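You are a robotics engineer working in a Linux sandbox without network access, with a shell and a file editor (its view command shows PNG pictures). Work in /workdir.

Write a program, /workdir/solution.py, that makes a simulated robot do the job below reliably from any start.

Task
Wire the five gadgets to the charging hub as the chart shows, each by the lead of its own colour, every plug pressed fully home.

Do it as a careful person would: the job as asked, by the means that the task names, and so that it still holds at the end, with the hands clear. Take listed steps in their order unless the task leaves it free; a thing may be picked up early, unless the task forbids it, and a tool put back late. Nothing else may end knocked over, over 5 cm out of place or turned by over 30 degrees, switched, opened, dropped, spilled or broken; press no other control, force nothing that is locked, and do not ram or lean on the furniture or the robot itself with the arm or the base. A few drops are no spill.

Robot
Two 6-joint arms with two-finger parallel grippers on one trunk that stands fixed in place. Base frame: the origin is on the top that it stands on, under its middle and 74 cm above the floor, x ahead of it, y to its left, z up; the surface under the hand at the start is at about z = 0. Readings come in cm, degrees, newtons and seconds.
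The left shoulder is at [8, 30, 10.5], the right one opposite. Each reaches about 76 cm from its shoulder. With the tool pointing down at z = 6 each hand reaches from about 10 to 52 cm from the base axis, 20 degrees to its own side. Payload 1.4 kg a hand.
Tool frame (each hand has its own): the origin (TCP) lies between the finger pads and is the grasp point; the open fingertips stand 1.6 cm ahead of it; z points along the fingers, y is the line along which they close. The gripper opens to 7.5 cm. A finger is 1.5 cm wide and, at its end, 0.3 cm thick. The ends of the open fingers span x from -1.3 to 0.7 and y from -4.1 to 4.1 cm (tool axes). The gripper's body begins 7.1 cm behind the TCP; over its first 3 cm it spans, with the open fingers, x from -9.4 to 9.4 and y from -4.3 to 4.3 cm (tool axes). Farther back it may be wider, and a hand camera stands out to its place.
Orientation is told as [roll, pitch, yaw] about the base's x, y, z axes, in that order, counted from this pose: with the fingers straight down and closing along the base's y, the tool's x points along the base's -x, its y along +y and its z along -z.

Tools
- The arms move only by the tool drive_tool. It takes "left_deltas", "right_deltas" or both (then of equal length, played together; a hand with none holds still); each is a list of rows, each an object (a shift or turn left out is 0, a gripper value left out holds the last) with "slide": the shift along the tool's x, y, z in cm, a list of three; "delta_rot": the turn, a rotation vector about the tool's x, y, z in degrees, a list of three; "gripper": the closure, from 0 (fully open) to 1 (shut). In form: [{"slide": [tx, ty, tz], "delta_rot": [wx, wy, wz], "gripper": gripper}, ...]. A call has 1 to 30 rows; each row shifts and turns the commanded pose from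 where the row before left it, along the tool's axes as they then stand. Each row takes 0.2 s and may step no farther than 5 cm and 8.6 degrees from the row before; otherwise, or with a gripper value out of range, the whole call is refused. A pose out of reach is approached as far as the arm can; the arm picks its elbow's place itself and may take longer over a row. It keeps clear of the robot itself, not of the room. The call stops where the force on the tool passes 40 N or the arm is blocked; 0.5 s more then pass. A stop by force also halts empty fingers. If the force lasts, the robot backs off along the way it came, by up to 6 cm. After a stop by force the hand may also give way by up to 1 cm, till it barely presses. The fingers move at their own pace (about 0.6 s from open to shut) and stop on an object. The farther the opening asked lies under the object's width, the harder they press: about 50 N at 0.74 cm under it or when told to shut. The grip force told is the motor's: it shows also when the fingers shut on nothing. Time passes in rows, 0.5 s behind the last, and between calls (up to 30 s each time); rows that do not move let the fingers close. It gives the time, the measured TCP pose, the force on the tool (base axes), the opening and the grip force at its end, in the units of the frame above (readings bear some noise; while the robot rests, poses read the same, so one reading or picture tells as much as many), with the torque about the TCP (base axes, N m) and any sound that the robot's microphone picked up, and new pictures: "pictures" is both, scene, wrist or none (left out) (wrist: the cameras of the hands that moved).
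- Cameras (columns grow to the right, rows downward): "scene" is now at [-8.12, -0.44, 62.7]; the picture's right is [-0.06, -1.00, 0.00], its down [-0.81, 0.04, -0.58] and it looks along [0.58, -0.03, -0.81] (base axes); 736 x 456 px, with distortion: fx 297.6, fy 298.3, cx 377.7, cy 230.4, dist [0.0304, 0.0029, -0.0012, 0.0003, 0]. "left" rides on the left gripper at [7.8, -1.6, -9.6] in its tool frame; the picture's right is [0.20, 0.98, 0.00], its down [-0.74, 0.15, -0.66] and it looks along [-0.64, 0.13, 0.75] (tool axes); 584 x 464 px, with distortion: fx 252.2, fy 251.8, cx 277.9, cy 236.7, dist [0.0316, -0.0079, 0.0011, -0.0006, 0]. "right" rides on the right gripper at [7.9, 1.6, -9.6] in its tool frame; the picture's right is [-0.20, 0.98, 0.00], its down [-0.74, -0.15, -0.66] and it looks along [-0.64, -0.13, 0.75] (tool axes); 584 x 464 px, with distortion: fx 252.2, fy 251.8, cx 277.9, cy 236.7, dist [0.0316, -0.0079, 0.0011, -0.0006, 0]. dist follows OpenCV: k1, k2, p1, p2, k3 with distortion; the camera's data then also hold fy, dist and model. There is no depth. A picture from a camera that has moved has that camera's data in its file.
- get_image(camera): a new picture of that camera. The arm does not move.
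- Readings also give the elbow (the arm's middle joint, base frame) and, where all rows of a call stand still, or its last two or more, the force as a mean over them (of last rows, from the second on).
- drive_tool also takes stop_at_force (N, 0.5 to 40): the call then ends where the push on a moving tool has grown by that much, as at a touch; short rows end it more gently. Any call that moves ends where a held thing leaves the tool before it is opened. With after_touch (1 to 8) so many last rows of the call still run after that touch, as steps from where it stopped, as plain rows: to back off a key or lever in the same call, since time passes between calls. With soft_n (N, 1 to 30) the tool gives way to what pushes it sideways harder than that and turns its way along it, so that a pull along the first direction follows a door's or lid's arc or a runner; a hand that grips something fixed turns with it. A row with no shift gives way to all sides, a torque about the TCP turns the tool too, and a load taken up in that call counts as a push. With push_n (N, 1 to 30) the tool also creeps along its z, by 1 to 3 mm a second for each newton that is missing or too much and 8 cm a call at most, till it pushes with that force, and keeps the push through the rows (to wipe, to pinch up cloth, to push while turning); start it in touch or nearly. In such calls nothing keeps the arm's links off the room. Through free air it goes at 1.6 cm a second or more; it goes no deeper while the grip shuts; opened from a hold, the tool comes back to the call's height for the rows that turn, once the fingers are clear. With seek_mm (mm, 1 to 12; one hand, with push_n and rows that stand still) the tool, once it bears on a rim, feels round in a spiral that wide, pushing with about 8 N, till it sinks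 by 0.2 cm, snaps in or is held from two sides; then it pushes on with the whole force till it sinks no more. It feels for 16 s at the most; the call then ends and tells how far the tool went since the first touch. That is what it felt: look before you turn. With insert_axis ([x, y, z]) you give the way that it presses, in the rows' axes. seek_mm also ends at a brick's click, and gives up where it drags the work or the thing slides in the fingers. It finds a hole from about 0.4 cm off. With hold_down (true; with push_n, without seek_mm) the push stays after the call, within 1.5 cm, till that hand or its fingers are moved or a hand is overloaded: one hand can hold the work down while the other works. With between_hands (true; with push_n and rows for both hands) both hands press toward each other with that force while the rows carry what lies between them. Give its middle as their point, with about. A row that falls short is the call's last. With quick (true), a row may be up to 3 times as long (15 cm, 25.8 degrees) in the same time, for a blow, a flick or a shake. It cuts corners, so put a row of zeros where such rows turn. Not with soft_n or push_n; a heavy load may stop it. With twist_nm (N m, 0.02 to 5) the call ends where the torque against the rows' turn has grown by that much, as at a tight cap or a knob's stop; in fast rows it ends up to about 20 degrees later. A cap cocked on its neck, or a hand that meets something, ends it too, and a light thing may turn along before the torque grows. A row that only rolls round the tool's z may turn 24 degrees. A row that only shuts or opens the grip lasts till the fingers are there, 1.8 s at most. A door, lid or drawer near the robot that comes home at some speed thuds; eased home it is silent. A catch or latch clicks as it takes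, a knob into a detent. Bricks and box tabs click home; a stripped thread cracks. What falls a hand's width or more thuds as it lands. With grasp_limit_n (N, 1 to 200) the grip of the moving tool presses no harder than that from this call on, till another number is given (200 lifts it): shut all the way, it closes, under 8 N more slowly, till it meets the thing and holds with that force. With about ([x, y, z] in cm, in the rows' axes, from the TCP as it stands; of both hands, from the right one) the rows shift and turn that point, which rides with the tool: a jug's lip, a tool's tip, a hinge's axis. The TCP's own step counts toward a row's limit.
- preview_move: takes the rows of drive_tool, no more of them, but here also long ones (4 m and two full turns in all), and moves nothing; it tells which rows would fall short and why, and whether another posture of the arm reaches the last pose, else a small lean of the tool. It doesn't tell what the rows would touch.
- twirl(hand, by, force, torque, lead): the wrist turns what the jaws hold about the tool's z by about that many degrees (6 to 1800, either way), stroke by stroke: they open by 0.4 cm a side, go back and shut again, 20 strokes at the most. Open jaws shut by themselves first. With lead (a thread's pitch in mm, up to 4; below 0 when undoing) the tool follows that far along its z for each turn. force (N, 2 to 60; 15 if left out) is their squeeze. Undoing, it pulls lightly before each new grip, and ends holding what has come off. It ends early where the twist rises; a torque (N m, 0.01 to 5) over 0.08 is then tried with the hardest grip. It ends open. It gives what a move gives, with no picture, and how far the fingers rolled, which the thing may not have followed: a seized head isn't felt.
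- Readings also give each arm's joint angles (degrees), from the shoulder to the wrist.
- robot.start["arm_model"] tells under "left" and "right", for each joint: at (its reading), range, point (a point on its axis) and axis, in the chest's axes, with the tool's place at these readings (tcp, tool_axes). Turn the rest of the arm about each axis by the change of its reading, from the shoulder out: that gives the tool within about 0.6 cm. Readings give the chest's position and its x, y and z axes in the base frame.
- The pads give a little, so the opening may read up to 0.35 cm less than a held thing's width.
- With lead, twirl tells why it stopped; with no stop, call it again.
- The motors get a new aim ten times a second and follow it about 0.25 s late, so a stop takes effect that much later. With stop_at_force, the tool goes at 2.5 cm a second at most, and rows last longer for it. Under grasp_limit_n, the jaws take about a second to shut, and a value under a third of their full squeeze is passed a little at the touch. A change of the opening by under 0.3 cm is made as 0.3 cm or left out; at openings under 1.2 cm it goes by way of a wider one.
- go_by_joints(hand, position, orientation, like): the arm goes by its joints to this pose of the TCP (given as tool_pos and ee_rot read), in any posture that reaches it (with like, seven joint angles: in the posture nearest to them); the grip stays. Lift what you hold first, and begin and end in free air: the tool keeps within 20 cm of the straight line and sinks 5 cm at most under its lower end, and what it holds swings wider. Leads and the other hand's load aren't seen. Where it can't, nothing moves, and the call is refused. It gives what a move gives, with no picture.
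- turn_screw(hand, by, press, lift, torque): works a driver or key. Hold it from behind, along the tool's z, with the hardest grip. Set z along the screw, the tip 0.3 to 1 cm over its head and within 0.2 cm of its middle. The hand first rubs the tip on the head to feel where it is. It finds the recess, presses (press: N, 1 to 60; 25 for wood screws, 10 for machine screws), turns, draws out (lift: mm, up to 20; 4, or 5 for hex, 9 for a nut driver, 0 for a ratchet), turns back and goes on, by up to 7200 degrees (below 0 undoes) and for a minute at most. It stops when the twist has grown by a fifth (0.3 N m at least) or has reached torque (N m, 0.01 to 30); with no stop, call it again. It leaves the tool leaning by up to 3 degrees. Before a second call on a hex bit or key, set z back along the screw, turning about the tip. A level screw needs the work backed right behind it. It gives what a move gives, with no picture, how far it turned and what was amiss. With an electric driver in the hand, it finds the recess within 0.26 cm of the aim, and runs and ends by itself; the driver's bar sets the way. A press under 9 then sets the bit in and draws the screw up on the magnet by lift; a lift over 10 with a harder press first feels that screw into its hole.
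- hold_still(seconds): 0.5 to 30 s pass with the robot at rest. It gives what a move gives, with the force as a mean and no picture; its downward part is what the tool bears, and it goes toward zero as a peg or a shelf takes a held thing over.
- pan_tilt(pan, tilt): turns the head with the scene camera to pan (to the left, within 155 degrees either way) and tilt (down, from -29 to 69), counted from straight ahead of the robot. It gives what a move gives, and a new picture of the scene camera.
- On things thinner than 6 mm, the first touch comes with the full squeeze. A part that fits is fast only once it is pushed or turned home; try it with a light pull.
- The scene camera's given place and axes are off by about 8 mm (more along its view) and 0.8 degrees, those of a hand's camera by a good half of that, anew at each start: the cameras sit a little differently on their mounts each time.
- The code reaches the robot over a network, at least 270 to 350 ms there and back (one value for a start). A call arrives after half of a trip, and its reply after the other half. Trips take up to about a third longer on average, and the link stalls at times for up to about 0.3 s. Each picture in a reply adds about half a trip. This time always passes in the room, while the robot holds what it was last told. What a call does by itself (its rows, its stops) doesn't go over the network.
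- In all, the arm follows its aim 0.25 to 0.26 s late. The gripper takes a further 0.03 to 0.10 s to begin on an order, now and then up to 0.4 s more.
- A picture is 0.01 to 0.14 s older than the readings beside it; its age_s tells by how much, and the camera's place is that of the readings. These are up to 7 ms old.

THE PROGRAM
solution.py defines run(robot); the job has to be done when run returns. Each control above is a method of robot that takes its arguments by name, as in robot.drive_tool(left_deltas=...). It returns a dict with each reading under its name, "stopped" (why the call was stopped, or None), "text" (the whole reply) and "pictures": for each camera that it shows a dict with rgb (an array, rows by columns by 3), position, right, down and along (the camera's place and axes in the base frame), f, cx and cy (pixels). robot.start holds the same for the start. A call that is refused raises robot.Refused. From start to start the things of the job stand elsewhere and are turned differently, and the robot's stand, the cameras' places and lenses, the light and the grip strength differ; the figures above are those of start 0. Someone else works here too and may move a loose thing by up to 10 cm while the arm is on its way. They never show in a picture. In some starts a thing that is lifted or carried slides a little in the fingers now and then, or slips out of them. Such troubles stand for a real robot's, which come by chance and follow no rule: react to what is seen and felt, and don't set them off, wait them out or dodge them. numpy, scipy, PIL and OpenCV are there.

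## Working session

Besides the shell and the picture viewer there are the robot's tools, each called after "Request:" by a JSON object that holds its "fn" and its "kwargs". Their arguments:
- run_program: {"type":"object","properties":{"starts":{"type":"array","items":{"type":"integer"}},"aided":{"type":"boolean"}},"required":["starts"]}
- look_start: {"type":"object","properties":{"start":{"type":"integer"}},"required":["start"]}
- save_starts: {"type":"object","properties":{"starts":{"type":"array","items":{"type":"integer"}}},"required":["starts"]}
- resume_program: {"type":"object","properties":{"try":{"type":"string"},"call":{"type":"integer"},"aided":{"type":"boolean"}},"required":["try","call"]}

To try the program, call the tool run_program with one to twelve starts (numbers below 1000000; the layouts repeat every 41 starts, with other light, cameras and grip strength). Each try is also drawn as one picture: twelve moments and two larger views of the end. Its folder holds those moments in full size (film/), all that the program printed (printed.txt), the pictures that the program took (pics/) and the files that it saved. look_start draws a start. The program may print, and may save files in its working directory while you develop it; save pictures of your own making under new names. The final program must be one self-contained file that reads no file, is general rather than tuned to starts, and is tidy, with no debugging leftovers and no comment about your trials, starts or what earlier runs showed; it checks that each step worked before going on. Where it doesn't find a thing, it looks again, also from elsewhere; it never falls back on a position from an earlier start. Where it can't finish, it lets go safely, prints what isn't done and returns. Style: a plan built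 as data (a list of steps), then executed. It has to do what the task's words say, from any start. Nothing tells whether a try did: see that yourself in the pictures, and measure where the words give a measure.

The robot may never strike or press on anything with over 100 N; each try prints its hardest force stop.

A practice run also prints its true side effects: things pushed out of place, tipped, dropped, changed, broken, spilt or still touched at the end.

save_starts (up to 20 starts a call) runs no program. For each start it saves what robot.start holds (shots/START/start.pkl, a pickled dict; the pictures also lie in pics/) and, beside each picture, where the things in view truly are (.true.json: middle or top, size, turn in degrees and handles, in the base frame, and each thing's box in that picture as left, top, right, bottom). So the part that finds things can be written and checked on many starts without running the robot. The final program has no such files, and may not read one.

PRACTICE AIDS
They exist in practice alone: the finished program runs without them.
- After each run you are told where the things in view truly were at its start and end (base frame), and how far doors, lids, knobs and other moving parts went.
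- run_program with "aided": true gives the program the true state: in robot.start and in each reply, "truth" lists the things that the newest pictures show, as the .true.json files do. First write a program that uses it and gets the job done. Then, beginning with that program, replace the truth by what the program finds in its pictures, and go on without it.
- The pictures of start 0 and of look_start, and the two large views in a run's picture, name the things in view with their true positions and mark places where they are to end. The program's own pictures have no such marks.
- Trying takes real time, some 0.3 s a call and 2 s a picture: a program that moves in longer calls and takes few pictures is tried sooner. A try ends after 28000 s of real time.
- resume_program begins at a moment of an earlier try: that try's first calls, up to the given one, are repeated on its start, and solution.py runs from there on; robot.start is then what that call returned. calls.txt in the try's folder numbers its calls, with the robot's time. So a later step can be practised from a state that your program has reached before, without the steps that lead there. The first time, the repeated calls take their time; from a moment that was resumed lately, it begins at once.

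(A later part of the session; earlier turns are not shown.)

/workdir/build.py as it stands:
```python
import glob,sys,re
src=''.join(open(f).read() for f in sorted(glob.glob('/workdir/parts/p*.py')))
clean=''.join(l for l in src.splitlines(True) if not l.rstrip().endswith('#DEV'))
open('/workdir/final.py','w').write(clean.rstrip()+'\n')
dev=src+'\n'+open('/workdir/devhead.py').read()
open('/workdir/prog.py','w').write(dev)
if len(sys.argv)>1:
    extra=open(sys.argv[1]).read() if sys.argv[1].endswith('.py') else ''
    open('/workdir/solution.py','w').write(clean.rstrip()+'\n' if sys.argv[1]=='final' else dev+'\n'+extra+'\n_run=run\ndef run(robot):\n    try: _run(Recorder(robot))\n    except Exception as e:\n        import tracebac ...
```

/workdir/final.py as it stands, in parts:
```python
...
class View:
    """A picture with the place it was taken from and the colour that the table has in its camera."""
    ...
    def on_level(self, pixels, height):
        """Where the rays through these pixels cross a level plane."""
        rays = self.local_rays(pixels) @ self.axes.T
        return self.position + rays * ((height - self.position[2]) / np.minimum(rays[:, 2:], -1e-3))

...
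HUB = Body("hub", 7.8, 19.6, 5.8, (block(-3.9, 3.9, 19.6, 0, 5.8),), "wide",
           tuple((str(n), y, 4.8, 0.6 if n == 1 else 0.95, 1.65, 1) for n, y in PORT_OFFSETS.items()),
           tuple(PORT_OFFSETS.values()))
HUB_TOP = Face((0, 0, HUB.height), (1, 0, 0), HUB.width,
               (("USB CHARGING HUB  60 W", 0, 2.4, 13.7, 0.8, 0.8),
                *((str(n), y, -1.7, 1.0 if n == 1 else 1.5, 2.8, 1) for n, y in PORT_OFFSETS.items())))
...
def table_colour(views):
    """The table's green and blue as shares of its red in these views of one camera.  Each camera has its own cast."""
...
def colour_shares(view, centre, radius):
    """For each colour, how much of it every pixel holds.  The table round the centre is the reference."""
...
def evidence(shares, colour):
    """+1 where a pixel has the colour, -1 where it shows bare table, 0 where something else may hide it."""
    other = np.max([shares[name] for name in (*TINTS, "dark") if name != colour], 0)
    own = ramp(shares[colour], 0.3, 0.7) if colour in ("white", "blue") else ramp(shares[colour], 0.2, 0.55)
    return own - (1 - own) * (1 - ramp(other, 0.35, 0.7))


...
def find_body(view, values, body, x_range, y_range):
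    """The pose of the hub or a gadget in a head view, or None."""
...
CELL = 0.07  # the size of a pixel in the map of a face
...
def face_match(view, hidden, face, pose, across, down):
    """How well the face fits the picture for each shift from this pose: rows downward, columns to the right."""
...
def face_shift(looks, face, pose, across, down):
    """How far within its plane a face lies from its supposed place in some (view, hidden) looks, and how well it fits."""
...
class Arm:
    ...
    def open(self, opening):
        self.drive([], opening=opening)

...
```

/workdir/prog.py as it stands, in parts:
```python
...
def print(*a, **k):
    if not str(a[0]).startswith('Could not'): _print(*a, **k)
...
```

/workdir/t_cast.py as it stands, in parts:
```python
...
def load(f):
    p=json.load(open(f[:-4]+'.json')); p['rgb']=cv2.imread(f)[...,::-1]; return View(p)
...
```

```bash
cd /workdir && sed -n 560,860p solution.py
```

```text
def covered(view, solids, grow=0):
    """The pixels that these convex solids cover."""
    mask = np.zeros(view.rgb.shape[:2], np.uint8)
    for solid in solids:
        pixels = view.project(solid)
        pixels = pixels[pixels[:, 0] > -999]
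        if len(pixels) > 2:
            cv2.fillConvexPoly(mask, cv2.convexHull(np.round(pixels).astype(np.int32)), 1)
    return cv2.dilate(mask, np.ones((2 * grow + 1,) * 2, np.uint8)) > 0


class Outline:
    """Sums a map over the outline of a convex solid, smoothly in the solid's place."""

    STEPS = (np.arange(24) + 0.5) / 24

    def __init__(self, view, values):
        self.view = view
        self.rows = np.cumsum(values, 1, dtype=np.float32) - values / 2
        self.rows[[0, -1]] = 0

    def total(self, solid):
        corners = cv2.convexHull(self.view.project(solid).astype(np.float32))[:, 0]
        edges = np.roll(corners, -1, 0) - corners
        points = (corners[:, None] + edges[:, None] * self.STEPS[:, None]).astype(np.float32)
        sums = cv2.remap(self.rows, points, None, cv2.INTER_LINEAR, borderMode=cv2.BORDER_REPLICATE)
        return float(sums.mean(1) @ edges[:, 1])


def best_fit(score, start, steps, rounds=120):
    start = np.array(start, float)
    result = minimize(lambda x: -score(x), start, method="Nelder-Mead",
                      options={"initial_simplex": np.vstack([start, start + np.diag(steps)]), "maxfev": rounds})
    return result.x, -result.fun


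def fit_outlines(parts, pose, steps):
    """The pose on the table at which the parts, each (Outline, solid), cover most of their colours."""
    return best_fit(lambda p: sum(outline.total(placed(solid, p)) for outline, solid in parts), pose, steps)


def area(view, solid):
    return cv2.contourArea(cv2.convexHull(view.project(solid).astype(np.float32)))


def is_squarish(body):
    """Whether its outline hardly tells a body's face from its side."""
    return abs(body.depth - body.width) < 2


def find_body(view, values, body, x_range, y_range):
    """The pose of the hub or a gadget in a head view, or None."""
    xs, ys = np.arange(*x_range), np.arange(*y_range)
    inner = np.vstack([solid.mean(0) + (solid - solid.mean(0)) * k for solid in body.solids for k in (0.4, 0.8)])
    score = np.mean([view.sample(plane_grid(point, along(0), along(90), xs, ys), values) for point in inner], 0)
    row, column = np.unravel_index(score.argmax(), score.shape)
    outline = Outline(view, values)
    parts = [(outline, solid) for solid in body.solids]
    if body is HUB:
        place, total = best_fit(lambda p: outline.total(placed(body.solids[0], (*p, 0))), (xs[column], ys[row]), (1, 1))
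        pose = np.r_[place, 0.0]
    else:
        pose, total = max((fit_outlines(parts, (xs[column], ys[row], h), (1, 1, 8)) for h in (-25, 0, 25)),
                          key=lambda fit: fit[1])
        if is_squarish(body):
            pose[2] = (pose[2] + 45) % 90 - 45
    share = total / sum(area(view, placed(solid, pose)) for solid in body.solids)
    return pose if share > (0.25 if body is HUB else 0.1) else None


def plug_solids(shape):
    """Handle, metal tip and cord sleeve of a plug that lies on the table."""
    middle = shape.height / 2
    return (block(-shape.length, 0, shape.width - 0.1, 0.08, shape.height - 0.03),
            block(0.15, shape.tip, shape.tip_width, middle - 0.2, middle + 0.2),
            block(-shape.length - 0.7, -shape.length - 0.15, 0.45, middle - 0.2, middle + 0.2))


def plug_kernel(cell):
    """Answers to a plug's handle in a map from above: filled, and bare on either side."""
    steps = np.arange(-round(3 / cell), round(3 / cell) + 1) * cell
    x, y = np.meshgrid(abs(steps), abs(steps))
    handle = (x < 1.3) & (y < 0.6)
    beside = (x < 2.2) & (y > 1.3) & (y < 1.9)
    return handle / handle.sum() - 0.8 * beside / beside.sum()


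@dataclass
class Sighting:
    """A plug as one picture shows it."""
    pose: np.ndarray
    quality: float  # about 1 for a clear plug with a lead behind it
    breadth: float  # the width of its handle

    @property
    def middle(self):
        return self.pose[:2] - 1.35 * along(self.pose[2])[:2]

    def toward(self, heading):
        """The same handle, turned end for end if it points against this heading."""
        if abs(wrap(self.pose[2] - heading)) < 150:
            return self
        return replace(self, pose=np.r_[2 * self.middle - self.pose[:2], wrap(self.pose[2] + 180)])


def lead_behind(view, cord, middle, heading):
    """How plainly a lead runs back from a handle with this middle and heading."""
    steps = np.arange(0.6, 2.9, 0.25)
    lines = np.array([[middle - 1.9 * along(heading) - step * along(heading + bend) + rise * step * UP for step in steps]
                      for bend in range(-30, 31, 6) for rise in (-0.1, 0.2)])
    return np.sort(view.sample(lines, cord), 1)[:, :6].mean(1).max()


def fit_plug(view, shares, colour, shape, hidden, middle, heading):
    """Fits a plug to the handle that shows at this place, trying both ways along this heading."""
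    own, cord = (np.where(hidden, np.float32(0), shares[name]) for name in (colour, colour + " cord"))
    inside = plane_grid(middle, along(heading), along(heading + 90), np.linspace(-1, 1, 9), np.linspace(-0.4, 0.4, 5))
    level = max(np.median(view.sample(inside, own)), 0.3)
    coloured = Outline(view, np.where(hidden, -0.3, 2 * np.minimum(own / level, 1) - 1))
    metal = Outline(view, shares["grey"] - 0.4 - (own if colour != "white" else 0))
    handle, tip, sleeve = plug_solids(shape)
    leads = {way: lead_behind(view, cord, middle, way) for way in (heading, heading + 180)}
    fits = []
    for way in (way for way in leads if leads[way] > max(leads.values()) - 0.45):
        pose, total = fit_outlines([(coloured, handle), (metal, tip)], (*(middle + 1.35 * along(way))[:2], way), (0.3, 0.3, 8))
        size, centre = area(view, placed(handle, pose)), placed(np.array([-1.35, 0, 0.5]), pose)
        lead = lead_behind(view, cord, centre, pose[2])
        fits.append(((total + coloured.total(placed(sleeve, pose))) / size + 0.35 * lead, total / size, lead, pose, centre))
    _, filled, lead, pose, centre = max(fits, key=lambda fit: fit[0])
    section = view.sample(plane_grid(centre, along(pose[2]), along(pose[2] + 90),
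                                     np.linspace(-0.8, 0.8, 9), np.arange(-1.6, 1.65, 0.1)), shares[colour] / level)
    solidity = filled + 0.8 * (level - CORD_LEVELS[colour] - 0.25)
    quality = min(solidity / 0.6, 1) * (0.5 + 0.5 * min(lead / 0.5, 1))
    if colour == "blue":  # a white plug in the shade is bluish
        quality *= ramp(level, 0.4, 0.6)
    sighting = Sighting(np.array([*pose[:2], wrap(pose[2])]), quality, 0.1 * np.median(section.sum(0)) * level ** 0.5)
    return sighting


def find_plugs(view, shares, colour, shape, hidden, x_range, y_range, cell, count):
    """The likeliest plugs of one colour that lie on the table, best first."""
    xs, ys = np.arange(*x_range, cell), np.arange(*y_range, cell)
    above = view.sample(plane_grid(0.6 * UP, along(0), along(90), xs, ys),
                        shares["bright white" if colour == "white" else colour] * ~hidden)
    kernel = plug_kernel(cell).astype(np.float32)
    centre = (len(kernel) - 1) / 2
    headings = np.arange(0, 180, 15)
    scores = np.array([cv2.filter2D(above, -1, cv2.warpAffine(
        kernel, cv2.getRotationMatrix2D((centre, centre), -float(h), 1), kernel.shape)) for h in headings])
    best = scores.max(0)
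    found = []
    for _ in range(count):
        row, column = np.unravel_index(best.argmax(), best.shape)
        strength = best[row, column]
        if strength < 0.2:
            break
        cv2.circle(best, (int(column), int(row)), int(1.5 / cell), 0, -1)
        sighting = fit_plug(view, shares, colour, shape, hidden, np.array([xs[column], ys[row], 0.5]),
                            headings[scores[:, row, column].argmax()])
        sighting.quality *= min(strength / 0.4, 1)
        if all(distance(sighting.middle, other.middle) > 1.1 for other in found):
            found.append(sighting)
    return sorted(found, key=lambda sighting: -sighting.quality)


def find_wall(view, shares, hub):
    """The y at which the table ends on the left, or at which the view does."""
    ys = np.arange(hub[1] + 25, hub[1] + 70, 0.5)
    grid = plane_grid(np.zeros(3), along(90), along(0), ys, np.arange(15.0, 70))
    bare = (view.sample(grid, np.max([shares[name] for name in (*TINTS, "grey", "dark")], 0), outside=1) < 0.3).mean(0)
    return ys[bare > 0.2].max() if (bare > 0.2).any() else ys[0]


def read_chart(view, shares, hub):
    """The port of each colour: the chart has one row a port, each with a bar in the lead's colour."""
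    grid = plane_grid(np.array([hub[0] + HUB.depth, hub[1], 0]), along(90), ry(30) @ UP,
                      np.arange(45, -45, -0.25), np.arange(55, 3, -0.25))
    bars = {colour: cv2.blur(view.sample(grid, np.maximum(evidence(shares, colour), 0)), (90, 15))[:-28]
            for colour in TINTS if colour != "white"}
    column = np.prod([bar.max(0) + 0.05 for bar in bars.values()], 0).argmax()
    order = sorted(bars, key=lambda colour: bars[colour][:, column].argmax())
    rows = np.array([bars[colour][:, column].argmax() for colour in order])
    gaps = np.diff(rows)
    if min(bar[:, column].max() for bar in bars.values()) < 0.15 or gaps.min() < 12:
        return None
    if gaps.max() > 1.5 * gaps.min():
        order.insert(gaps.argmax() + 1, "white")
    else:  # the white row is the first or the last: it is where one more number tag stands
        grey = cv2.GaussianBlur(view.sample(grid).mean(2).astype(np.float32), (0, 0), 2)

        def tag_strip(row):
            return cv2.getRectSubPix(grey, (60, 21), (column - 105.0, float(row)))

        usual = np.mean([tag_strip(row) for row in rows], 0)
        above, below = (cv2.matchTemplate(tag_strip(row), usual, cv2.TM_CCOEFF_NORMED).item()
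                        for row in (rows[0] - gaps.mean(), rows[-1] + gaps.mean()))
        order.insert(0 if above > below else 4, "white")
    return {colour: port for port, colour in enumerate(order, 1)}


def body_hull(body, pose):
    return placed(block(-body.depth / 2, body.depth / 2, body.width, 0, body.height), pose)


def rail_x(hub):
    return hub[0] + HUB.depth / 2 + 0.25


def rail_solid(hub, spare=0.0):
    return block(rail_x(hub), rail_x(hub) + 1, 100, 0, RAIL_HEIGHT + spare) + [0, hub[1], 0]


def find_gadget(view, shares, colour, hub):
    """The poses that a gadget's outline in a head view allows, the likeliest first."""
    def beyond(height, x, y):
        rows, columns = np.mgrid[:view.rgb.shape[0], :view.rgb.shape[1]]
        places = view.on_level(np.c_[columns.ravel(), rows.ravel()], height).reshape(*rows.shape, 3)
        return (places[..., 0] > rail_x(hub) + x) | (abs(places[..., 1] - hub[1]) > y)

    body, values = GADGETS[colour], evidence(shares, colour)
    values[covered(view, [rail_solid(hub)]) & (values < 0)] = 0
    looks = [(values, body)]
    if colour == "white":  # the chart's stand and the walls are white as well, and in the shade only the router's top is
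        top = top_of(body.solids[0])
        looks = [(np.where(beyond(top[0, 2], 0.8, 38), -0.3, 2 * shares["bright white"] - 1), replace(body, solids=(top,))),
                 (np.where(beyond(0, 4, 46), 0, values), body)]
    ranges = (hub[0] - 24, hub[0] + (5 if colour == "white" else 22)), (hub[1] - 56, hub[1] + 48)
    poses = [pose for look in looks if (pose := find_body(view, *look, *ranges)) is not None]
    return poses + [pose + [0, 0, by] for pose in poses for by in (-90, 90)
                    if is_squarish(body) and pose[0] < rail_x(hub) and abs(pose[2] + by) < 70]


# ---------------------------------------------------------------- measuring finely

CELL = 0.07  # the size of a pixel in the map of a face


def stencil(text):
    if text == "box":
        return np.ones((40, 40), np.float32)
    image = Image.new("L", (1400, 120))
    if text == "dot":
        ImageDraw.Draw(image).ellipse((10, 10, 90, 90), 255)
    else:
        ImageDraw.Draw(image).text((10, 10), text, 255, ImageFont.load_default(80), stroke_width=2)
    return np.asarray(image.crop(image.getbbox()), np.float32) / 255


def face_steps(face, more_across=0.0, more_down=0.0):
    """The y of each column and the height of each row in the map of a face."""
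    top = max(z + height / 2 for _, _, z, _, height, _ in face.marks) + 0.15
    bottom = min(z - height / 2 for _, _, z, _, height, _ in face.marks) - 0.25
    columns, rows = round((face.width / 2 - 0.45) / CELL) + round(more_across / CELL), round(more_down / CELL)
    return -CELL * np.arange(-columns, columns + 1), top - CELL * np.arange(-rows, round((top - bottom) / CELL) + rows)


@functools.cache
def face_ink(face):
    ys, zs = face_steps(face)
    fine = np.zeros((5 * len(zs), 5 * len(ys)), np.float32)
    for text, y, z, width, height, ink in face.marks:
        left, top, columns, rows = np.round(np.array(
            [ys[0] + CELL / 2 - y - width / 2, zs[0] + CELL / 2 - z - height / 2, width, height]) * 5 / CELL).astype(int)
        patch = fine[top:top + rows, left:left + columns]
        patch += (ink - patch) * cv2.resize(stencil(text), (columns, rows), interpolation=cv2.INTER_AREA)
    return cv2.resize(fine, (len(ys), len(zs)), interpolation=cv2.INTER_AREA)


def face_match(view, hidden, face, pose, across, down):
    """How well the face fits the picture for each shift from this pose: rows downward, columns to the right."""
    origin = placed(np.array(face.origin), pose)
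    grid = plane_grid(origin, along(pose[2] + 90), rz(pose[2]) @ face.up, *face_steps(face, across, down))
    grey = view.sample(grid, cv2.cvtColor(view.rgb, cv2.COLOR_RGB2GRAY))
    seen = view.sample(grid, (~hidden).astype(np.float32))
    if seen.max() > 0.5:
        grey[seen < 0.5] = np.median(grey[seen > 0.5])
    ground = cv2.medianBlur(grey, 51 if face is HUB_TOP else 31).astype(np.float32)
    marks = np.clip((grey - ground) / (ground + 40), -0.45, 0.6) * seen
    pixel = np.linalg.norm(origin - view.position) / view.lens[0, 0]
    ink = cv2.GaussianBlur(face_ink(face), (0, 0), 0.8 * pixel / CELL)
    ink -= ink.mean()
    energy = cv2.matchTemplate(marks * marks, np.ones_like(ink), cv2.TM_CCORR) + 1e-3 * ink.size
    ink_seen = 0.85 * np.maximum(cv2.matchTemplate(seen, ink * ink, cv2.TM_CCORR), 0) + 0.15 * (ink * ink).sum()
    return cv2.matchTemplate(marks, ink, cv2.TM_CCORR) / np.sqrt(energy * ink_seen)


def peak(values):
    """How far from the middle of a row of cells it peaks."""
    k = np.clip(values.argmax(), 1, len(values) - 2)
    a, b, c = values[k - 1:k + 2]
    return CELL * (k + np.clip(0.5 * (a - c) / min(a - 2 * b + c, -1e-9), -1, 1) - (len(values) - 1) / 2)


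def face_shift(looks, face, pose, across, down):
    """How far within its plane a face lies from its supposed place in some (view, hidden) looks, and how well it fits."""
    matches = np.array([face_match(*look, face, pose, across, down) for look in looks])
    total = (np.maximum(matches, 0) ** 2).sum(0)
    row, column = np.unravel_index(total.argmax(), total.shape)
    shift = -peak(total[row]) * along(90) - peak(total[:, column]) * np.array(face.up)
    return rz(pose[2]) @ shift, matches[:, row, column].max()
```

```bash
cd /workdir && sed -n 398,474p solution.py; cat dbg.py; cat runs/061_start719067/pics/009_scene.json; grep -n "LIMIT" -r parts devhead.py build.py; grep -n "\.hub\b" solution.py | grep -n "self.hub *[+,]*=\|hub, .* = \|hub +=\|hub ="
```

```text
@dataclass(frozen=True)
class Face:
    """A printed side of a thing.  Its marks are (text, y, height on the side, width, height, ink)."""
    origin: tuple
    up: tuple
    width: float
    marks: tuple  # ink is above 0 if lighter than the ground, below 0 if darker


@dataclass(frozen=True)
class Body:
    """A thing with sockets.  Its x runs from the face, through its middle, to its back."""
    name: str
    depth: float
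    width: float
    height: float
    solids: tuple  # the parts that have its colour
    socket: str
    lettering: tuple
    socket_ys: tuple = (0.0,)
    cord: int = 0  # the length of its lead between the plugs

    @property
    def face(self):
        sockets = tuple((text, y, SOCKET_HEIGHT, *look) for y in self.socket_ys for text, *look in SOCKET_MARKS[self.socket])
        return Face((-self.depth / 2, 0, 0), (0, 0, 1), self.width, self.lettering + sockets)


@dataclass(frozen=True)
class PlugShape:
    """A plug.  Its x runs toward the metal tip and is 0 at the front of the handle."""
    width: float
    height: float
    length: float
    tip: float
    tip_width: float


SOCKET_HEIGHT = 2.8
RAIL_HEIGHT = 4.0
HUB_TAB = 1.9  # how far the tabs that hold the hub stand out from its sides
PORT_OFFSETS = {1: 7.2, 2: 3.6, 3: 0.0, 4: -3.6, 5: -7.2}
SOCKET_MARKS = {"wide": (("box", 1.5, 0.75, 0.5), ("box", 1.32, 0.57, 0.0)),
                "flat": (("box", 1.1, 0.5, 0.4), ("box", 0.88, 0.32, -0.7)),
                "round": (("dot", 0.8, 0.8, 0.4), ("dot", 0.58, 0.58, -0.7))}
PLUGS = {"wide": PlugShape(1.8, 1.0, 2.7, 0.9, 1.2),
         "flat": PlugShape(1.4, 0.9, 2.7, 0.7, 0.8),
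         "round": PlugShape(1.2, 1.1, 2.7, 1.0, 0.55)}
HUB = Body("hub", 7.8, 19.6, 5.8, (block(-3.9, 3.9, 19.6, 0, 5.8),), "wide",
           tuple((str(n), y, 4.8, 0.6 if n == 1 else 0.95, 1.65, 1) for n, y in PORT_OFFSETS.items()),
           tuple(PORT_OFFSETS.values()))
HUB_TOP = Face((0, 0, HUB.height), (1, 0, 0), HUB.width,
               (("USB CHARGING HUB  60 W", 0, 2.4, 13.7, 0.8, 0.8),
                *((str(n), y, -1.7, 1.0 if n == 1 else 1.5, 2.8, 1) for n, y in PORT_OFFSETS.items())))
GADGETS = {
    "red": Body("pocket radio", 6.0, 11.0, 8.5, (block(-3, 3, 11, 0, 7.5),), "round",
                (("RADIO", 0, 4.68, 4.83, 1.12, 1), ("5V IN", 0, 1.17, 2.4, 0.75, 1), ("box", 0, 6.47, 9.28, 1.0, 0.8),
                 *(("box", y, 1.2 + 0.5 * k, 2.4, 0.18, -0.6) for y in (-3.5, 3.5) for k in range(7))), cord=46),
    "blue": Body("battery pack", 8.5, 7.2, 13.8, (block(-4.25, 4.25, 7.2, 0, 11.2),), "flat",
                 (("BATTERY", 0, 4.68, 5.55, 0.92, 1), ("5V IN", 0, 1.17, 2.4, 0.75, 1), ("40000 mAh", 0, 8.17, 4.2, 0.62, 0.7)),
                 cord=32),
    "white": Body("wifi router", 6.5, 8.0, 14.5, (block(-3.25, 3.25, 8, 0, 9.7),), "flat",
                  (("ROUTER", 0, 4.67, 6.08, 1.08, -1), ("5V IN", 0, 1.17, 2.4, 0.75, -0.7), ("WIFI", 0, 6.67, 2.62, 0.92, -0.7),
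                   *(("dot", y, 8.02, 0.43, 0.43, -0.8) for y in (1.53, 0.42, -0.71, -1.83))), cord=32),
    "yellow": Body("emergency lantern", 8.2, 8.2, 15.0, (block(-4.1, 4.1, 8.2, 0, 5.8), drum(3.9, 13.2, 14.4)), "round",
                   (("LANTERN", 0, 4.66, 6.25, 0.92, -1), ("5V IN", 0, 1.17, 2.4, 0.75, -0.7)), cord=48),
    "green": Body("mosquito trap", 8.8, 8.8, 13.5, (block(-4.4, 4.4, 8.8, 0, 5.8), drum(3.9, 11.7, 12.9)), "flat",
                  (("TRAP", 0, 4.67, 4.35, 1.15, 1), ("5V IN", 0, 1.17, 2.4, 0.75, 1)), cord=52)}

# Colours as multiples of the table's own colour, which cancels the light and the camera's cast.
TINTS = {"red": (0.8, 0.33, 0.44), "blue": (0.28, 0.55, 1.35), "green": (0.45, 1.05, 0.97),
         "yellow": (1.3, 1.3, 0.55), "white": (1.2, 1.42, 1.92)}
# The share of its colour that a thin cord keeps in a head view.
CORD_LEVELS = {"red": 0.25, "blue": 0.35, "green": 0.25, "yellow": 0.45, "white": 0.6}

from prog import *; from ds import *; from mont import mont
import glob,os
np.set_printoptions(precision=2,suppress=True,linewidth=200)
class Replay:
    "station at a given call of a recorded run"
    def __init__(s,run):
        s.run=sorted(glob.glob('/workdir/runs/'+run))[-1]; s.C=calls(s.run)
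        s.snaps=sorted(int(re.findall(r'state(\d+)',f)[0]) for f in glob.glob(s.run+'/state*.pkl'))
        first=[int(m[1]) for l in open(s.run+'/log.txt') if (m:=re.match(r'#(\d+) ',l))][0]; s.off=first-1
    def reply(s,n):
        r={}
        for c in s.C[:n-s.off+1]: r.update(c[2]); r['pictures']=c[2].get('pictures')
        return r
    def at(s,n):
        class R: start=s.reply(n); Refused=Exception
        k=max(x for x in s.snaps if x<=n); return resumed(R,f'{s.run}/state{k}.pkl')
    def pics(s): return [(i+s.off,c) for i,x in enumerate(s.C) for c in (x[2].get('pictures') or {}) if i]
    def img(s,n):
        (c,p),=s.C[n-s.off][2]['pictures'].items(); im=p['rgb'][...,::-1]
        return np.ascontiguousarray(im if c=='scene' else im[::-1,::-1])
    def look(s,n):
        st=s.at(n); (c,p),=st.reply['pictures'].items()
        if c=='scene': return st,None,View(p,st.head.camera(p)),None
        arm=st.arms[c=='right']; return (st,arm,*arm.look())
def gray(x): return np.dstack([np.clip(x*255,0,255).astype(np.uint8)]*3)
def flip(x): return np.ascontiguousarray(x[::-1,::-1])
{"position": [-8.19, -0.41, 62.61], "right": [-0.0528, -0.9986, 0.0], "down": [-0.8174, 0.0432, -0.5744], "along": [0.5736, -0.0303, -0.8186], "f": 346.8, "cx": 377.7, "cy": 230.4, "fy": 347.6, "dist": [0.0304, 0.0029, -0.0012, 0.0003, 0], "model": "radial", "age_s": 0.039}devhead.py:3:LIMIT = 900
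devhead.py:20:            if s.n > LIMIT: raise RuntimeError('call limit')
1:1221:        self.hub, self.wall, self.ports = None, None, None
8:1280:            self.hub = find_body(view, evidence(shares, "dark"), HUB, (35, 60), (-25, 65))
11:1283:                self.hub += shift * (fit > 0.5)
18:1361:        self.hub, self.wall = self.hub + shift, self.wall + shift[1]
24:1437:    hub = (*station.hub, HUB.depth / 2, HUB.width / 2 + HUB_TAB + 0.2, HUB.height)
```

```bash
cd /workdir && sed -n 1376,1720p solution.py
```

```text
        return body, pose, placed(np.array([-body.depth / 2, offset, SOCKET_HEIGHT]), pose)


# ---------------------------------------------------------------- standing the gadgets against the rail

# From the hub outward on either side: each gadget, and how far from the hub's middle it may stand.
ROWS = {1: (("blue", 20.0), ("red", 30.5)), -1: (("white", 21.0), ("yellow", 30.5), ("green", 40.5))}
# How each may be taken: the thickness between the fingers, the height of the TCP, the hand's headings and its tilts.
FROM_ABOVE = (90, -90), (0, 15, 30, 42)
FROM_ROUND = (0, 15, -15, 30, -30, 45, -45, 60, -60, 75, -75, 90, -90), (65,)
HOLDS = {"red": [(6.0, 6.4, *FROM_ABOVE)],
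         "white": [(6.5, 8.9, *FROM_ABOVE)],
         "blue": [(5.5, 12.9, (0,), (65, 50)), (0.7, 13.3, *FROM_ABOVE)],  # its handle, by the ends or by the sides
         "yellow": [(6.2, 7.4, *FROM_ROUND)],
         "green": [(6.6, 7.4, *FROM_ROUND)]}
FARTHEST_SOCKET = 73.4  # to the side
LIFT = 1.8
PUSH_TILT = 45
FINGER_FRONT = np.array([-1.3, 0, 1.6])
FINGER_HEEL = np.array([0.7, 0, 1.6])


def face_middle(body, pose):
    return placed(np.array([-body.depth / 2, 0, 0]), pose)


def squared_y(body, pose):
    """Where a gadget comes to stand when a push on its face has turned it square."""
    return 0.7 * face_middle(body, pose)[1] + 0.3 * pose[1]


def slots(station):
    """A place at the rail for each gadget: within reach of its lead and of an arm, and as near as can be to where it stands."""
    places = {}
    for side, row in ROWS.items():
        edge = HUB.width / 2 + HUB_TAB
        too_far = max(side * station.hub[1] + row[-1][1] - FARTHEST_SOCKET, 0)
        for colour, farthest in row:
            body = GADGETS[colour]
            out = side * (squared_y(body, station.gadgets[colour]) - station.hub[1])
            out = max(min(out, farthest - too_far), edge + 0.7 + body.width / 2)
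            places[colour] = np.array([rail_x(station.hub) - body.depth / 2, station.hub[1] + side * out, 0])
            edge = out + body.width / 2
    return places


def stands_at(station, colour, slot, leeway=1.0):
    """Whether a gadget stands in its slot.  Once it has been pushed there, that counts for more than the head's measure."""
    leeway += 0.6 * min(station.pushes[colour], 2)
    return (abs(station.gadgets[colour] - slot) < leeway * np.array([0.5, 0.8, 2.5])).all()


def outline_points(body, pose, heights=(0, 5.8)):
    corners = body_hull(body, pose)[[0, 2, 6, 4]]
    return np.vstack([np.linspace(a, b, 5, endpoint=False) + z * UP
                      for a, b in zip(corners, np.roll(corners, -1, 0)) for z in heights])


def room_for(station, colour, pose):
    """The gap that a gadget would have to the other gadgets and the hub at this pose."""
    points = outline_points(GADGETS[colour], pose)
    hub = (*station.hub, HUB.depth / 2, HUB.width / 2 + HUB_TAB + 0.2, HUB.height)
    return Room.gaps(np.c_[points, np.zeros(len(points))], (hub, *station.room(without=[colour]).boxes[2:])).min()


def tool_at(pose, hold, rise=0.0):
    """The tool's pose for a hold, which is given in the frame of a thing at this pose."""
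    return placed(hold[0], pose) + rise * UP, rz(pose[2]) @ hold[1]


def drawn_back(pose, by):
    return pose[0] - by * pose[1][:, 2], pose[1]


def gadget_holds(colour):
    for thickness, height, headings, tilts in HOLDS[colour]:
        for tilt, heading in itertools.product(tilts, headings):
            yield (height * UP - (0.008 if colour == "blue" else 0.015) * tilt * along(heading), aim(heading, tilt)), thickness


def way_out(arm, pose, room, opening):
    """The nearest pose, back from a grip and maybe with the wrist eased, at which the open hand is clear of the room."""
    for by, ease in itertools.product((5, 7, 9, 11), (0, 10, 20)):
        place, axes = drawn_back(pose, by)
        clear = place, turn(-ease * along(bearing(place - arm_base(arm.hand)) + 90)) @ axes
        if arm.reaches([clear], room, 0.8, opening):
            return clear
    return None


def plan_carry(station, colour, goal):
    """How a gadget can be carried to a goal: the arm, the hold, its thickness, the first and last pose and the path.  Or None."""
    pose, body, room = station.gadgets[colour], GADGETS[colour], station.room(without=[colour])
    for (hold, thickness), arm in itertools.product(gadget_holds(colour), station.arms):
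        opening = min(OPENING, thickness + 3)
        taken, put = tool_at(pose, hold), tool_at(goal, hold)
        if not arm.reaches([drawn_back(taken, 3), taken, put, backed_off(put, 3.5)], room, 0.3, opening):
            continue
        ends = [way_out(arm, tool_at(place, hold), replace(room, boxes=(*room.boxes, box_round(body, place))), opening)
                for place in (pose, goal)]
        if all(ends):
            points = (outline_points(body, (0, 0, 0), (0, 5.8, min(body.height, 12))) - hold[0]) @ hold[1]
            loaded = replace(room, load=tuple(np.c_[points, np.zeros(len(points))]))
            path = arm.level_route(tool_at(pose, hold, LIFT), tool_at(goal, hold, LIFT), loaded, thickness, (0, RAIL_HEIGHT))
            if path:
                return arm, hold, thickness, *ends, path
    return None


def check_gadget(station, arm, colour):
    """Makes sure with the hand's camera that a gadget still stands there; gives its place as seen."""
    pose = station.gadgets[colour]
    view, hidden = arm.look()
    others = [(HUB, station.hub), *((GADGETS[name], place) for name, place in station.gadgets.items())]
    nearer = [body_hull(body, place) for body, place in others if distance(place, view.position) < distance(pose, view.position) - 3]
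    hidden = hidden | covered(view, nearer + [rail_solid(station.hub, 1.0)] * bool(pose[0] > rail_x(station.hub)))
    values = evidence(colour_shares(view, pose, 20), colour) * ~hidden
    outline, solids = Outline(view, values), GADGETS[colour].solids
    if colour == "white" and view.position[2] > 14:  # in the shade, a white side takes on the table's colour
        solids = [top_of(solid) for solid in solids]
    seen = (covered(view, [placed(solid, pose) for solid in solids]) & ~hidden).sum() + 1
    place, share = best_fit(lambda p: sum(outline.total(placed(solid, (*p, pose[2]))) for solid in solids) / seen
                            - 0.05 * distance(p, pose) ** 2, pose[:2], (0.7, 0.7))
    if seen < 500 or share > 0.25 and distance(place, pose) < 1.8:
        return np.array([*place, pose[2]])
    if was_missed(station, GADGETS[colour].name, pose):  # the head has looked again and still sees it there
        return pose
    station.misses.append((GADGETS[colour].name, pose))
    raise Trouble(f"the {GADGETS[colour].name} is no longer where it was")


def put_down(arm, put, after, opening):
    """Sets a gadget down, backs off and feels whether the hand is empty.  A lid may jam between the open fingers."""
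    for _ in range(3):
        arm.move(*put, push=(0 * UP, FINGER_HEEL), step=0.6)
        arm.open(opening)
        arm.move(put[0] - 0.4 * UP, put[1], push=(0 * UP, FINGER_HEEL), step=0.6)
        arm.move(*backed_off(put, 3.5), step=0.8)
        arm.move(*after, step=2.0)
        arm.shut(opening - 1)
        if not arm.squeezes:
            return
    raise Trouble(f"a gadget sticks in the {arm.hand} hand")


def carry_gadget(station, colour, goal, arm, hold, thickness, before, after, path):
    pose, opening = station.gadgets[colour], min(OPENING, thickness + 3)
    taken = tool_at(pose, hold)
    arm.travel(arm.model.joints(*before), station.room(), opening=opening, look=True)
    seen = check_gadget(station, arm, colour)
    if colour not in station.measured:
        across = taken[1][:, 1]
        taken = taken[0] + across * ((seen - pose) @ across), taken[1]
    arm.settle(*drawn_back(taken, 3), within=0.15, step=1.5)
    arm.move(*taken, step=1.0)
    arm.shut()
    if abs(arm.opening - thickness) > 0.6:
        raise Trouble(f"the {GADGETS[colour].name} was missed")
    middle = (5 * UP - hold[0]) @ hold[1]
    weight = 3.0
    for _ in range(3):
        arm.move(taken[0] + LIFT * UP, taken[1], push=(weight * UP, middle), step=1.0)
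        weight = np.clip(arm.exerted(UP, middle), 0, 14)
    arm.follow(path, push=(weight * UP, middle), step=1.5)
    if arm.opening < thickness - 0.6:
        raise Trouble(f"the {GADGETS[colour].name} has slipped")
    station.gadgets[colour], station.pushes[colour] = goal, 0
    put_down(arm, tool_at(goal, hold), after, opening)


def pushing_pose(x, y, rise=0.0):
    """The tool's pose with the front of its fingertips at this place."""
    axes = aim(0, PUSH_TILT)
    return np.array([x, y, 2.7 + rise]) - axes @ FINGER_FRONT, axes


def plan_push(station, colour, slot, leeway):
    """An arm that can push a gadget straight back into its slot, and the place to begin at, or None."""
    pose, body = station.gadgets[colour], GADGETS[colour]
    if abs(squared_y(body, pose) - slot[1]) > 0.4 * leeway ** 2 or abs(pose[2]) > 18 * leeway or pose[0] > slot[0] + 1:
        return None
    if min(room_for(station, colour, place) for place in np.linspace(pose, slot, 6)) < -0.3 * leeway ** 2:
        return None
    start = np.array([body_hull(body, pose)[:, 0].min() - 2, face_middle(body, pose)[1]])
    poses = [pushing_pose(*start - [1, 0], 5), *(pushing_pose(*place) for place in np.linspace(start, face_middle(body, slot)[:2], 4))]
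    for arm in sorted(station.arms, key=lambda arm: distance(arm_base(arm.hand), slot)):
        if arm.reaches(poses, station.room(without=[colour]), 0.1, 4.5):
            return arm, start
    return None


def push_gadget(station, colour, slot, arm, start):
    """Pushes a gadget with two fingertips till its back lies flat against the rail."""
    body = GADGETS[colour]
    x, y, _ = face_middle(body, slot)
    arm.travel(arm.model.joints(*pushing_pose(*start - [1, 0], 5)), station.room(), opening=min(body.width - 2.8, 6.5), look=True)
    check_gadget(station, arm, colour)
    arm.move(*pushing_pose(*start))
    arm.move(*pushing_pose(x, y), push=(0 * UP, FINGER_FRONT), step=0.7)
    arm.move(*pushing_pose(x, y), push=(9 * along(0), FINGER_FRONT), step=0.5, still=1)
    station.gadgets[colour] = slot
    station.pushes[colour] += 1
    arm.follow(arm.straight(pushing_pose(x - 4, y, 1)) + [arm.model.joints(*pushing_pose(x - 5, y, 4))])


def astray(station, places):
    """The gadgets that are not in their slots.  One that has its plug counts only if it stands well out from the rail."""
    return [colour for colour, place in places.items() if not stands_at(station, colour, place)
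            and ((colour, "gadget") not in station.plugged or station.gadgets[colour][0] < place[0] - 4)]


def next_push(station, places, leeway=1.0):
    """A gadget that can be pushed into its slot, the slot and the plan.  Or None."""
    for colour in astray(station, places):
        plan = plan_push(station, colour, places[colour], leeway)
        if plan:
            return colour, places[colour], *plan
    return None


def next_carry(station, places):
    """A gadget that can be set down before its slot, the nearer the better, that goal and the plan.  Or None.

    One that is lifted over the rail hangs askew, so it rather comes down well away from the rail and from its neighbour.
    """
    choices = [(colour, (-3, 3 * np.sign(places[colour][1] - station.hub[1]), heading)) for heading in (0, -12, 12)
               for colour in astray(station, places) if station.gadgets[colour][0] > rail_x(station.hub)]
    choices += [(colour, (-gap, 0, 0)) for gap in (1, 4, 11, 15) for colour in astray(station, places)]
    for colour, offset in choices:
        pose, goal = station.gadgets[colour], places[colour] + offset
        in_line = abs(squared_y(GADGETS[colour], pose) - goal[1]) < 0.4 and abs(pose[2]) < 4
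        if room_for(station, colour, goal) > 0.2 and not (in_line and goal[0] - 5 < pose[0] < places[colour][0] + 1):
            plan = plan_carry(station, colour, goal)
            if plan:
                return colour, goal, *plan
    return None


def stand_gadgets(station, colours):
    """Stands gadgets square against the rail, so that the rail takes the push of their plugs."""
    clearings, moves = 0, dict.fromkeys(GADGETS, 0)
    while max(moves.values()) < 6:
        survey_plugs(station)
        places = {colour: place for colour, place in slots(station).items() if colour in colours}
        if not astray(station, places):
            return
        push = next_push(station, places)
        carry = None if push else next_carry(station, places)
        if carry:
            colour, goal = carry[:2]
            if clearings < 4 and clear_way(station, [box_round(GADGETS[colour], place) for place in (goal, places[colour])]):
                clearings += 1
                continue
            carry_gadget(station, *carry)
            moves[colour] += 1
        push = push or next_push(station, places, 1.0 if carry else 2.2)
        if not (push or carry):
            break
        while push:
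            push_gadget(station, *push)
            moves[push[0]] += 1
            push = next_push(station, places)
    raise Trouble("the gadgets do not stand against the rail")


# ---------------------------------------------------------------- seeing the leads

ENDS = ("hub", "gadget")
CROWDED = 0.35


def other_end(end):
    return ENDS[end == ENDS[0]]


def plug_shape(colour, end):
    return PLUGS["wide" if end == "hub" else GADGETS[colour].socket]


def plugs_in(station):
    return [station.socket(*plug)[2] + block(-4.0, 0, 2.0, -0.7, 0.7) for plug in station.plugged]


def fixed_solids(station, colour=None):
    """The hub, the gadgets and the plugs that are in.  Feet before which a plug of this colour shows are left out."""
    things = [("white", HUB, station.hub), *((name, GADGETS[name], pose) for name, pose in station.gadgets.items())]
    return [np.maximum(body_hull(body, pose), [-np.inf, -np.inf, 1.6 if colour and name in unlike(colour) else 0])
            for name, body, pose in things] + plugs_in(station)


def free_plugs(station, colour, scene):
    """The poses of a lead's loose plugs in a head view, by their ends."""
    view, hidden, shares = scene
    ends = [end for end in ENDS if (colour, end) not in station.plugged]
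    if not ends:
        return {}
    found = find_plugs(view, shares, colour, plug_shape(colour, ends[-1]), hidden | covered(view, fixed_solids(station, colour), 1),
                       (0, rail_x(station.hub)), (station.hub[1] - 52, station.wall), 0.2, 8)
    anchors = [station.socket(colour, end)[2] for end in ENDS if end not in ends]
    found = [sighting for sighting in found if sighting.quality > 0.35 and sighting.middle[1] < station.wall - 1
             and all(distance(sighting.middle, anchor) < GADGETS[colour].cord + 8 for anchor in anchors)][:len(ends)]
    if station.second_look and station.second_look[0] == colour:
        _, seemed, closer = station.second_look
        found = [replace(s, pose=closer) if distance(s.middle, seemed) < 1.3 else s for s in found]
    found.sort(key=lambda sighting: -sighting.breadth)
    if len(found) < len(ends):
        ends = ends[::-1] if found and found[0].breadth < 1.5 else ends
    if colour in station.identified:
        known_end, place = station.identified[colour]
        if any(distance(sighting.pose, place) < 1.5 and end != known_end for sighting, end in zip(found, ends)):
            ends = ends[::-1]
    return {end: sighting.pose for end, sighting in zip(ends, found)}


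def unlike(colour):
    """The colours that cannot be taken for this one: the rim of a blue thing on wood looks white."""
    return set(TINTS) - ({"blue", "white"} if colour in ("blue", "white") else {colour})


def clutter(station, colour, poses, wider=1.0):
    """How much of other things, or of the robot, shows round a plug of this colour at each of these poses."""
    view, hidden, shares = station.scene
    things = np.max([cv2.dilate(hidden.astype(np.float32), np.ones((15, 15))), *(shares[name + " cord"] for name in TINTS if name != colour)], 0)
    beside = np.array([(x - BY_HANDLE, y, 0.3) for x in np.arange(-2.2 * wider, 2.3 * wider, 0.55)
                       for y in np.arange(-1.8 * wider, 1.9 * wider, 0.45)])
    return ramp(view.sample(np.array([placed(beside, pose) for pose in poses]), things, outside=1).max(-1), 0.3, 0.7)


def crowding(station, colour, pose, back, breadth):
    """How much lies where the fingers would come down to take a plug or a cord this far behind a pose."""
    view, _, shares = station.scene
    things = covered(view, fixed_solids(station), 1)
    tips = covered(view, [placed(block(0, 1, 0.8, 0.3, 0.7), place) for name in GADGETS if name != colour
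                          for place in station.loose[name].values()])

    def most(colours, ys):
        grid = plane_grid(placed(np.array([-back, 0, 0.3]), pose), along(pose[2]), along(pose[2] + 90),
                          np.linspace(-1.0, 0.8, 7), np.r_[ys, -ys])
        return np.sort(view.sample(grid, np.max([tips, *(shares[name] for name in colours)], 0) * ~things), None)[-2]

    return max(0.6 * most([name + " cord" for name in unlike(colour)], np.linspace(0, breadth / 2 + 0.7, 6)),
               most(TINTS, breadth / 2 + np.array([0.65, 0.85])))


def cord_map(station, colour):
```

```bash
cd /workdir && cat > t_h2.py <<'E'
import json,sys,glob,cv2,numpy as np
from final import *
np.set_printoptions(precision=2,suppress=True,linewidth=200)
def pic(f):
    p=json.load(open(f[:-4]+'.json')); p['rgb']=np.ascontiguousarray(cv2.imread(f)[...,::-1]); return p
def profile(view,hub,across=9):
    m=face_match(view,np.zeros(view.rgb.shape[:2],bool),HUB_TOP,hub,across,7)
    col=m.max(0); ys=hub[1]-(np.arange(len(col))-(len(col)-1)/2)*CELL
    return [(round(float(ys[i]),1),round(float(col[i]),2)) for i in range(1,len(col)-1) if col[i]==col[max(0,i-20):i+20].max()]
if __name__=='__main__':
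    r='runs/061_start719067'
    for f in sorted(glob.glob(r+'/pics/0*_scene.png'))[1:12]:
        view=View(pic(f)); view.wood=table_colour([view])
        sh=colour_shares(view, view.on_level(view.lens[:2, 2], 0)[0], 30)
        hub=find_body(view, evidence(sh, "dark"), HUB, (35, 60), (-25, 65))
        if hub is None: print(f,None); continue
        s,fit=face_shift([(view,np.zeros(view.rgb.shape[:2],bool))],HUB_TOP,hub,7,7)
        print(f[-13:],hub,hub+s,round(float(fit),2),profile(view,hub))
E
python3 t_h2.py; python3 - <<'E'
import cv2,numpy as np
r='/workdir/runs/061_start719067/pics/'
a=cv2.imread(r+'009_scene.png')[80:300,150:550]
a=cv2.resize(a,None,fx=2.92,fy=2.92,interpolation=cv2.INTER_CUBIC)
b=np.hstack([cv2.imread(r+n+'.png')[::-1,::-1] for n in ('019_left','039_right')])
cv2.imwrite('/workdir/v/a.png',np.vstack([a,b]))
E
```

```text
009_scene.png [49.53  6.55  0.  ] [48.15 11.87  0.  ] 0.53 [(15.5, 0.4), (11.9, 0.53), (8.3, 0.49), (4.8, 0.51), (1.2, 0.36), (-2.0, 0.22)]
010_scene.png [50.14  6.93  0.  ] [48.5   4.48  0.  ] 0.56 [(15.3, 0.41), (11.6, 0.55), (8.0, 0.51), (4.5, 0.56), (0.9, 0.39), (-1.8, 0.22)]
011_scene.png [49.74  6.4   0.  ] [48.35 11.99  0.  ] 0.54 [(12.0, 0.54), (8.4, 0.48), (4.9, 0.53), (1.3, 0.38), (-2.0, 0.23)]
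012_scene.png [49.25 11.93  0.  ] [48.09 11.86  0.  ] 0.53 [(18.7, 0.23), (15.5, 0.42), (11.9, 0.53), (8.3, 0.5), (4.7, 0.51)]
013_scene.png [48.54  5.33  0.  ] [48.48  4.57  0.  ] 0.56 [(14.2, 0.22), (11.7, 0.55), (8.1, 0.5), (4.6, 0.56), (1.0, 0.38), (-2.3, 0.24)]
014_scene.png [48.7  5.9  0. ] [48.52  4.95  0.  ] 0.54 [(14.2, 0.22), (12.1, 0.52), (8.6, 0.46), (4.9, 0.54), (1.4, 0.39), (-1.9, 0.26)]
056_scene.png [49.62  6.47  0.  ] [48.25 11.94  0.  ] 0.54 [(11.9, 0.54), (8.4, 0.49), (4.9, 0.53), (1.3, 0.39), (-1.9, 0.24)]
057_scene.png [49.61  6.38  0.  ] [48.25 11.94  0.  ] 0.54 [(12.0, 0.54), (8.4, 0.49), (4.8, 0.53), (1.3, 0.38), (-2.0, 0.24)]
088_scene.png [49.62 10.57  0.  ] [48.25 11.94  0.  ] 0.54 [(19.0, 0.23), (15.5, 0.42), (12.0, 0.54), (8.4, 0.49), (4.8, 0.53)]
```

View /workdir/v/a.png

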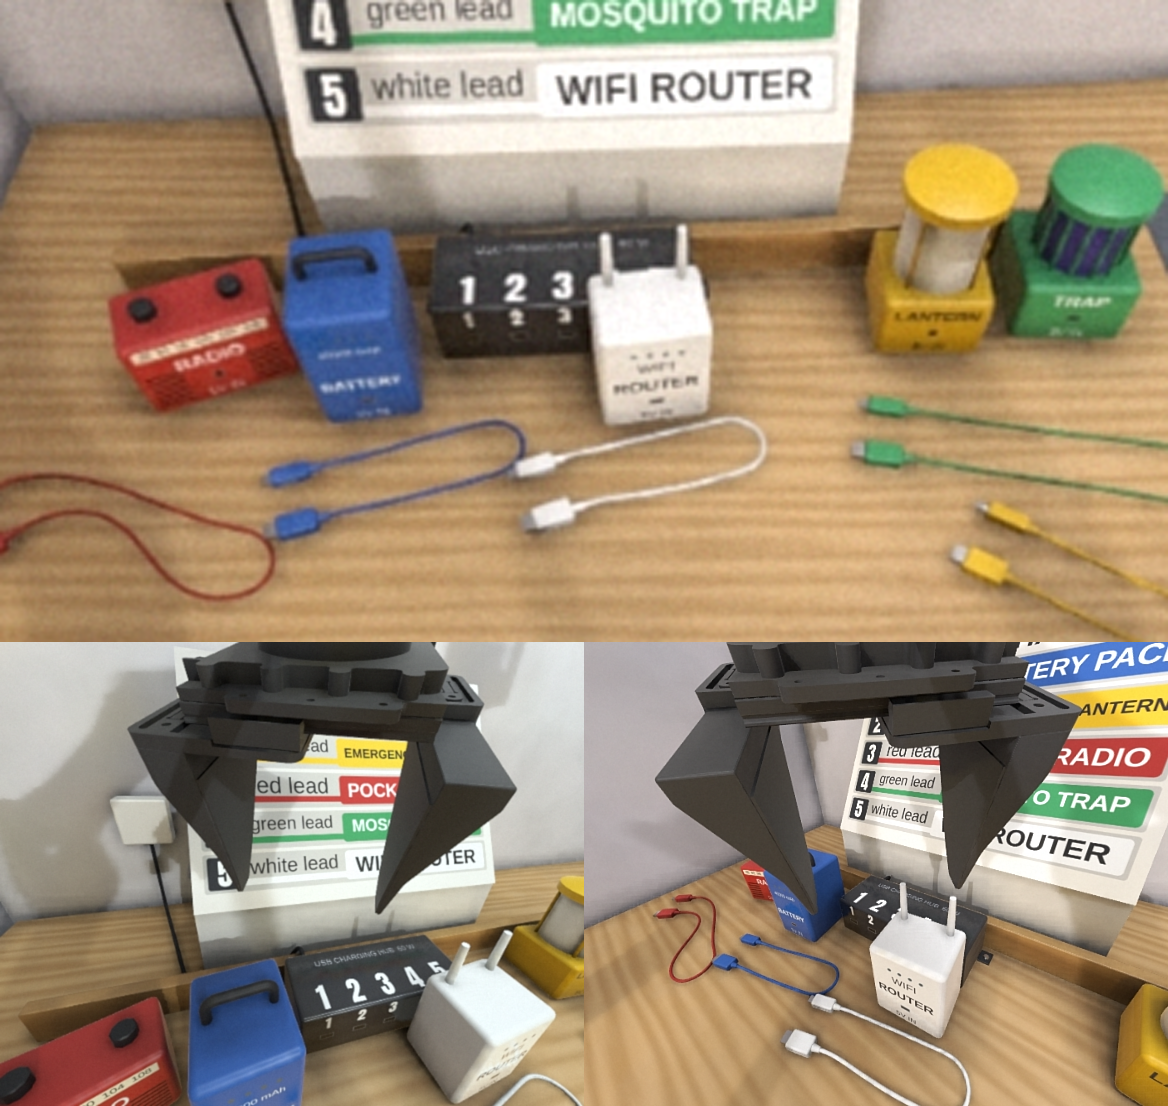

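Request:
{"fn": "save_starts", "kwargs": {"starts": [719067]}}

```text
shots/719067: start.pkl, pics/000_scene.true.json, pics/000_right.true.json, pics/000_left.true.json
```

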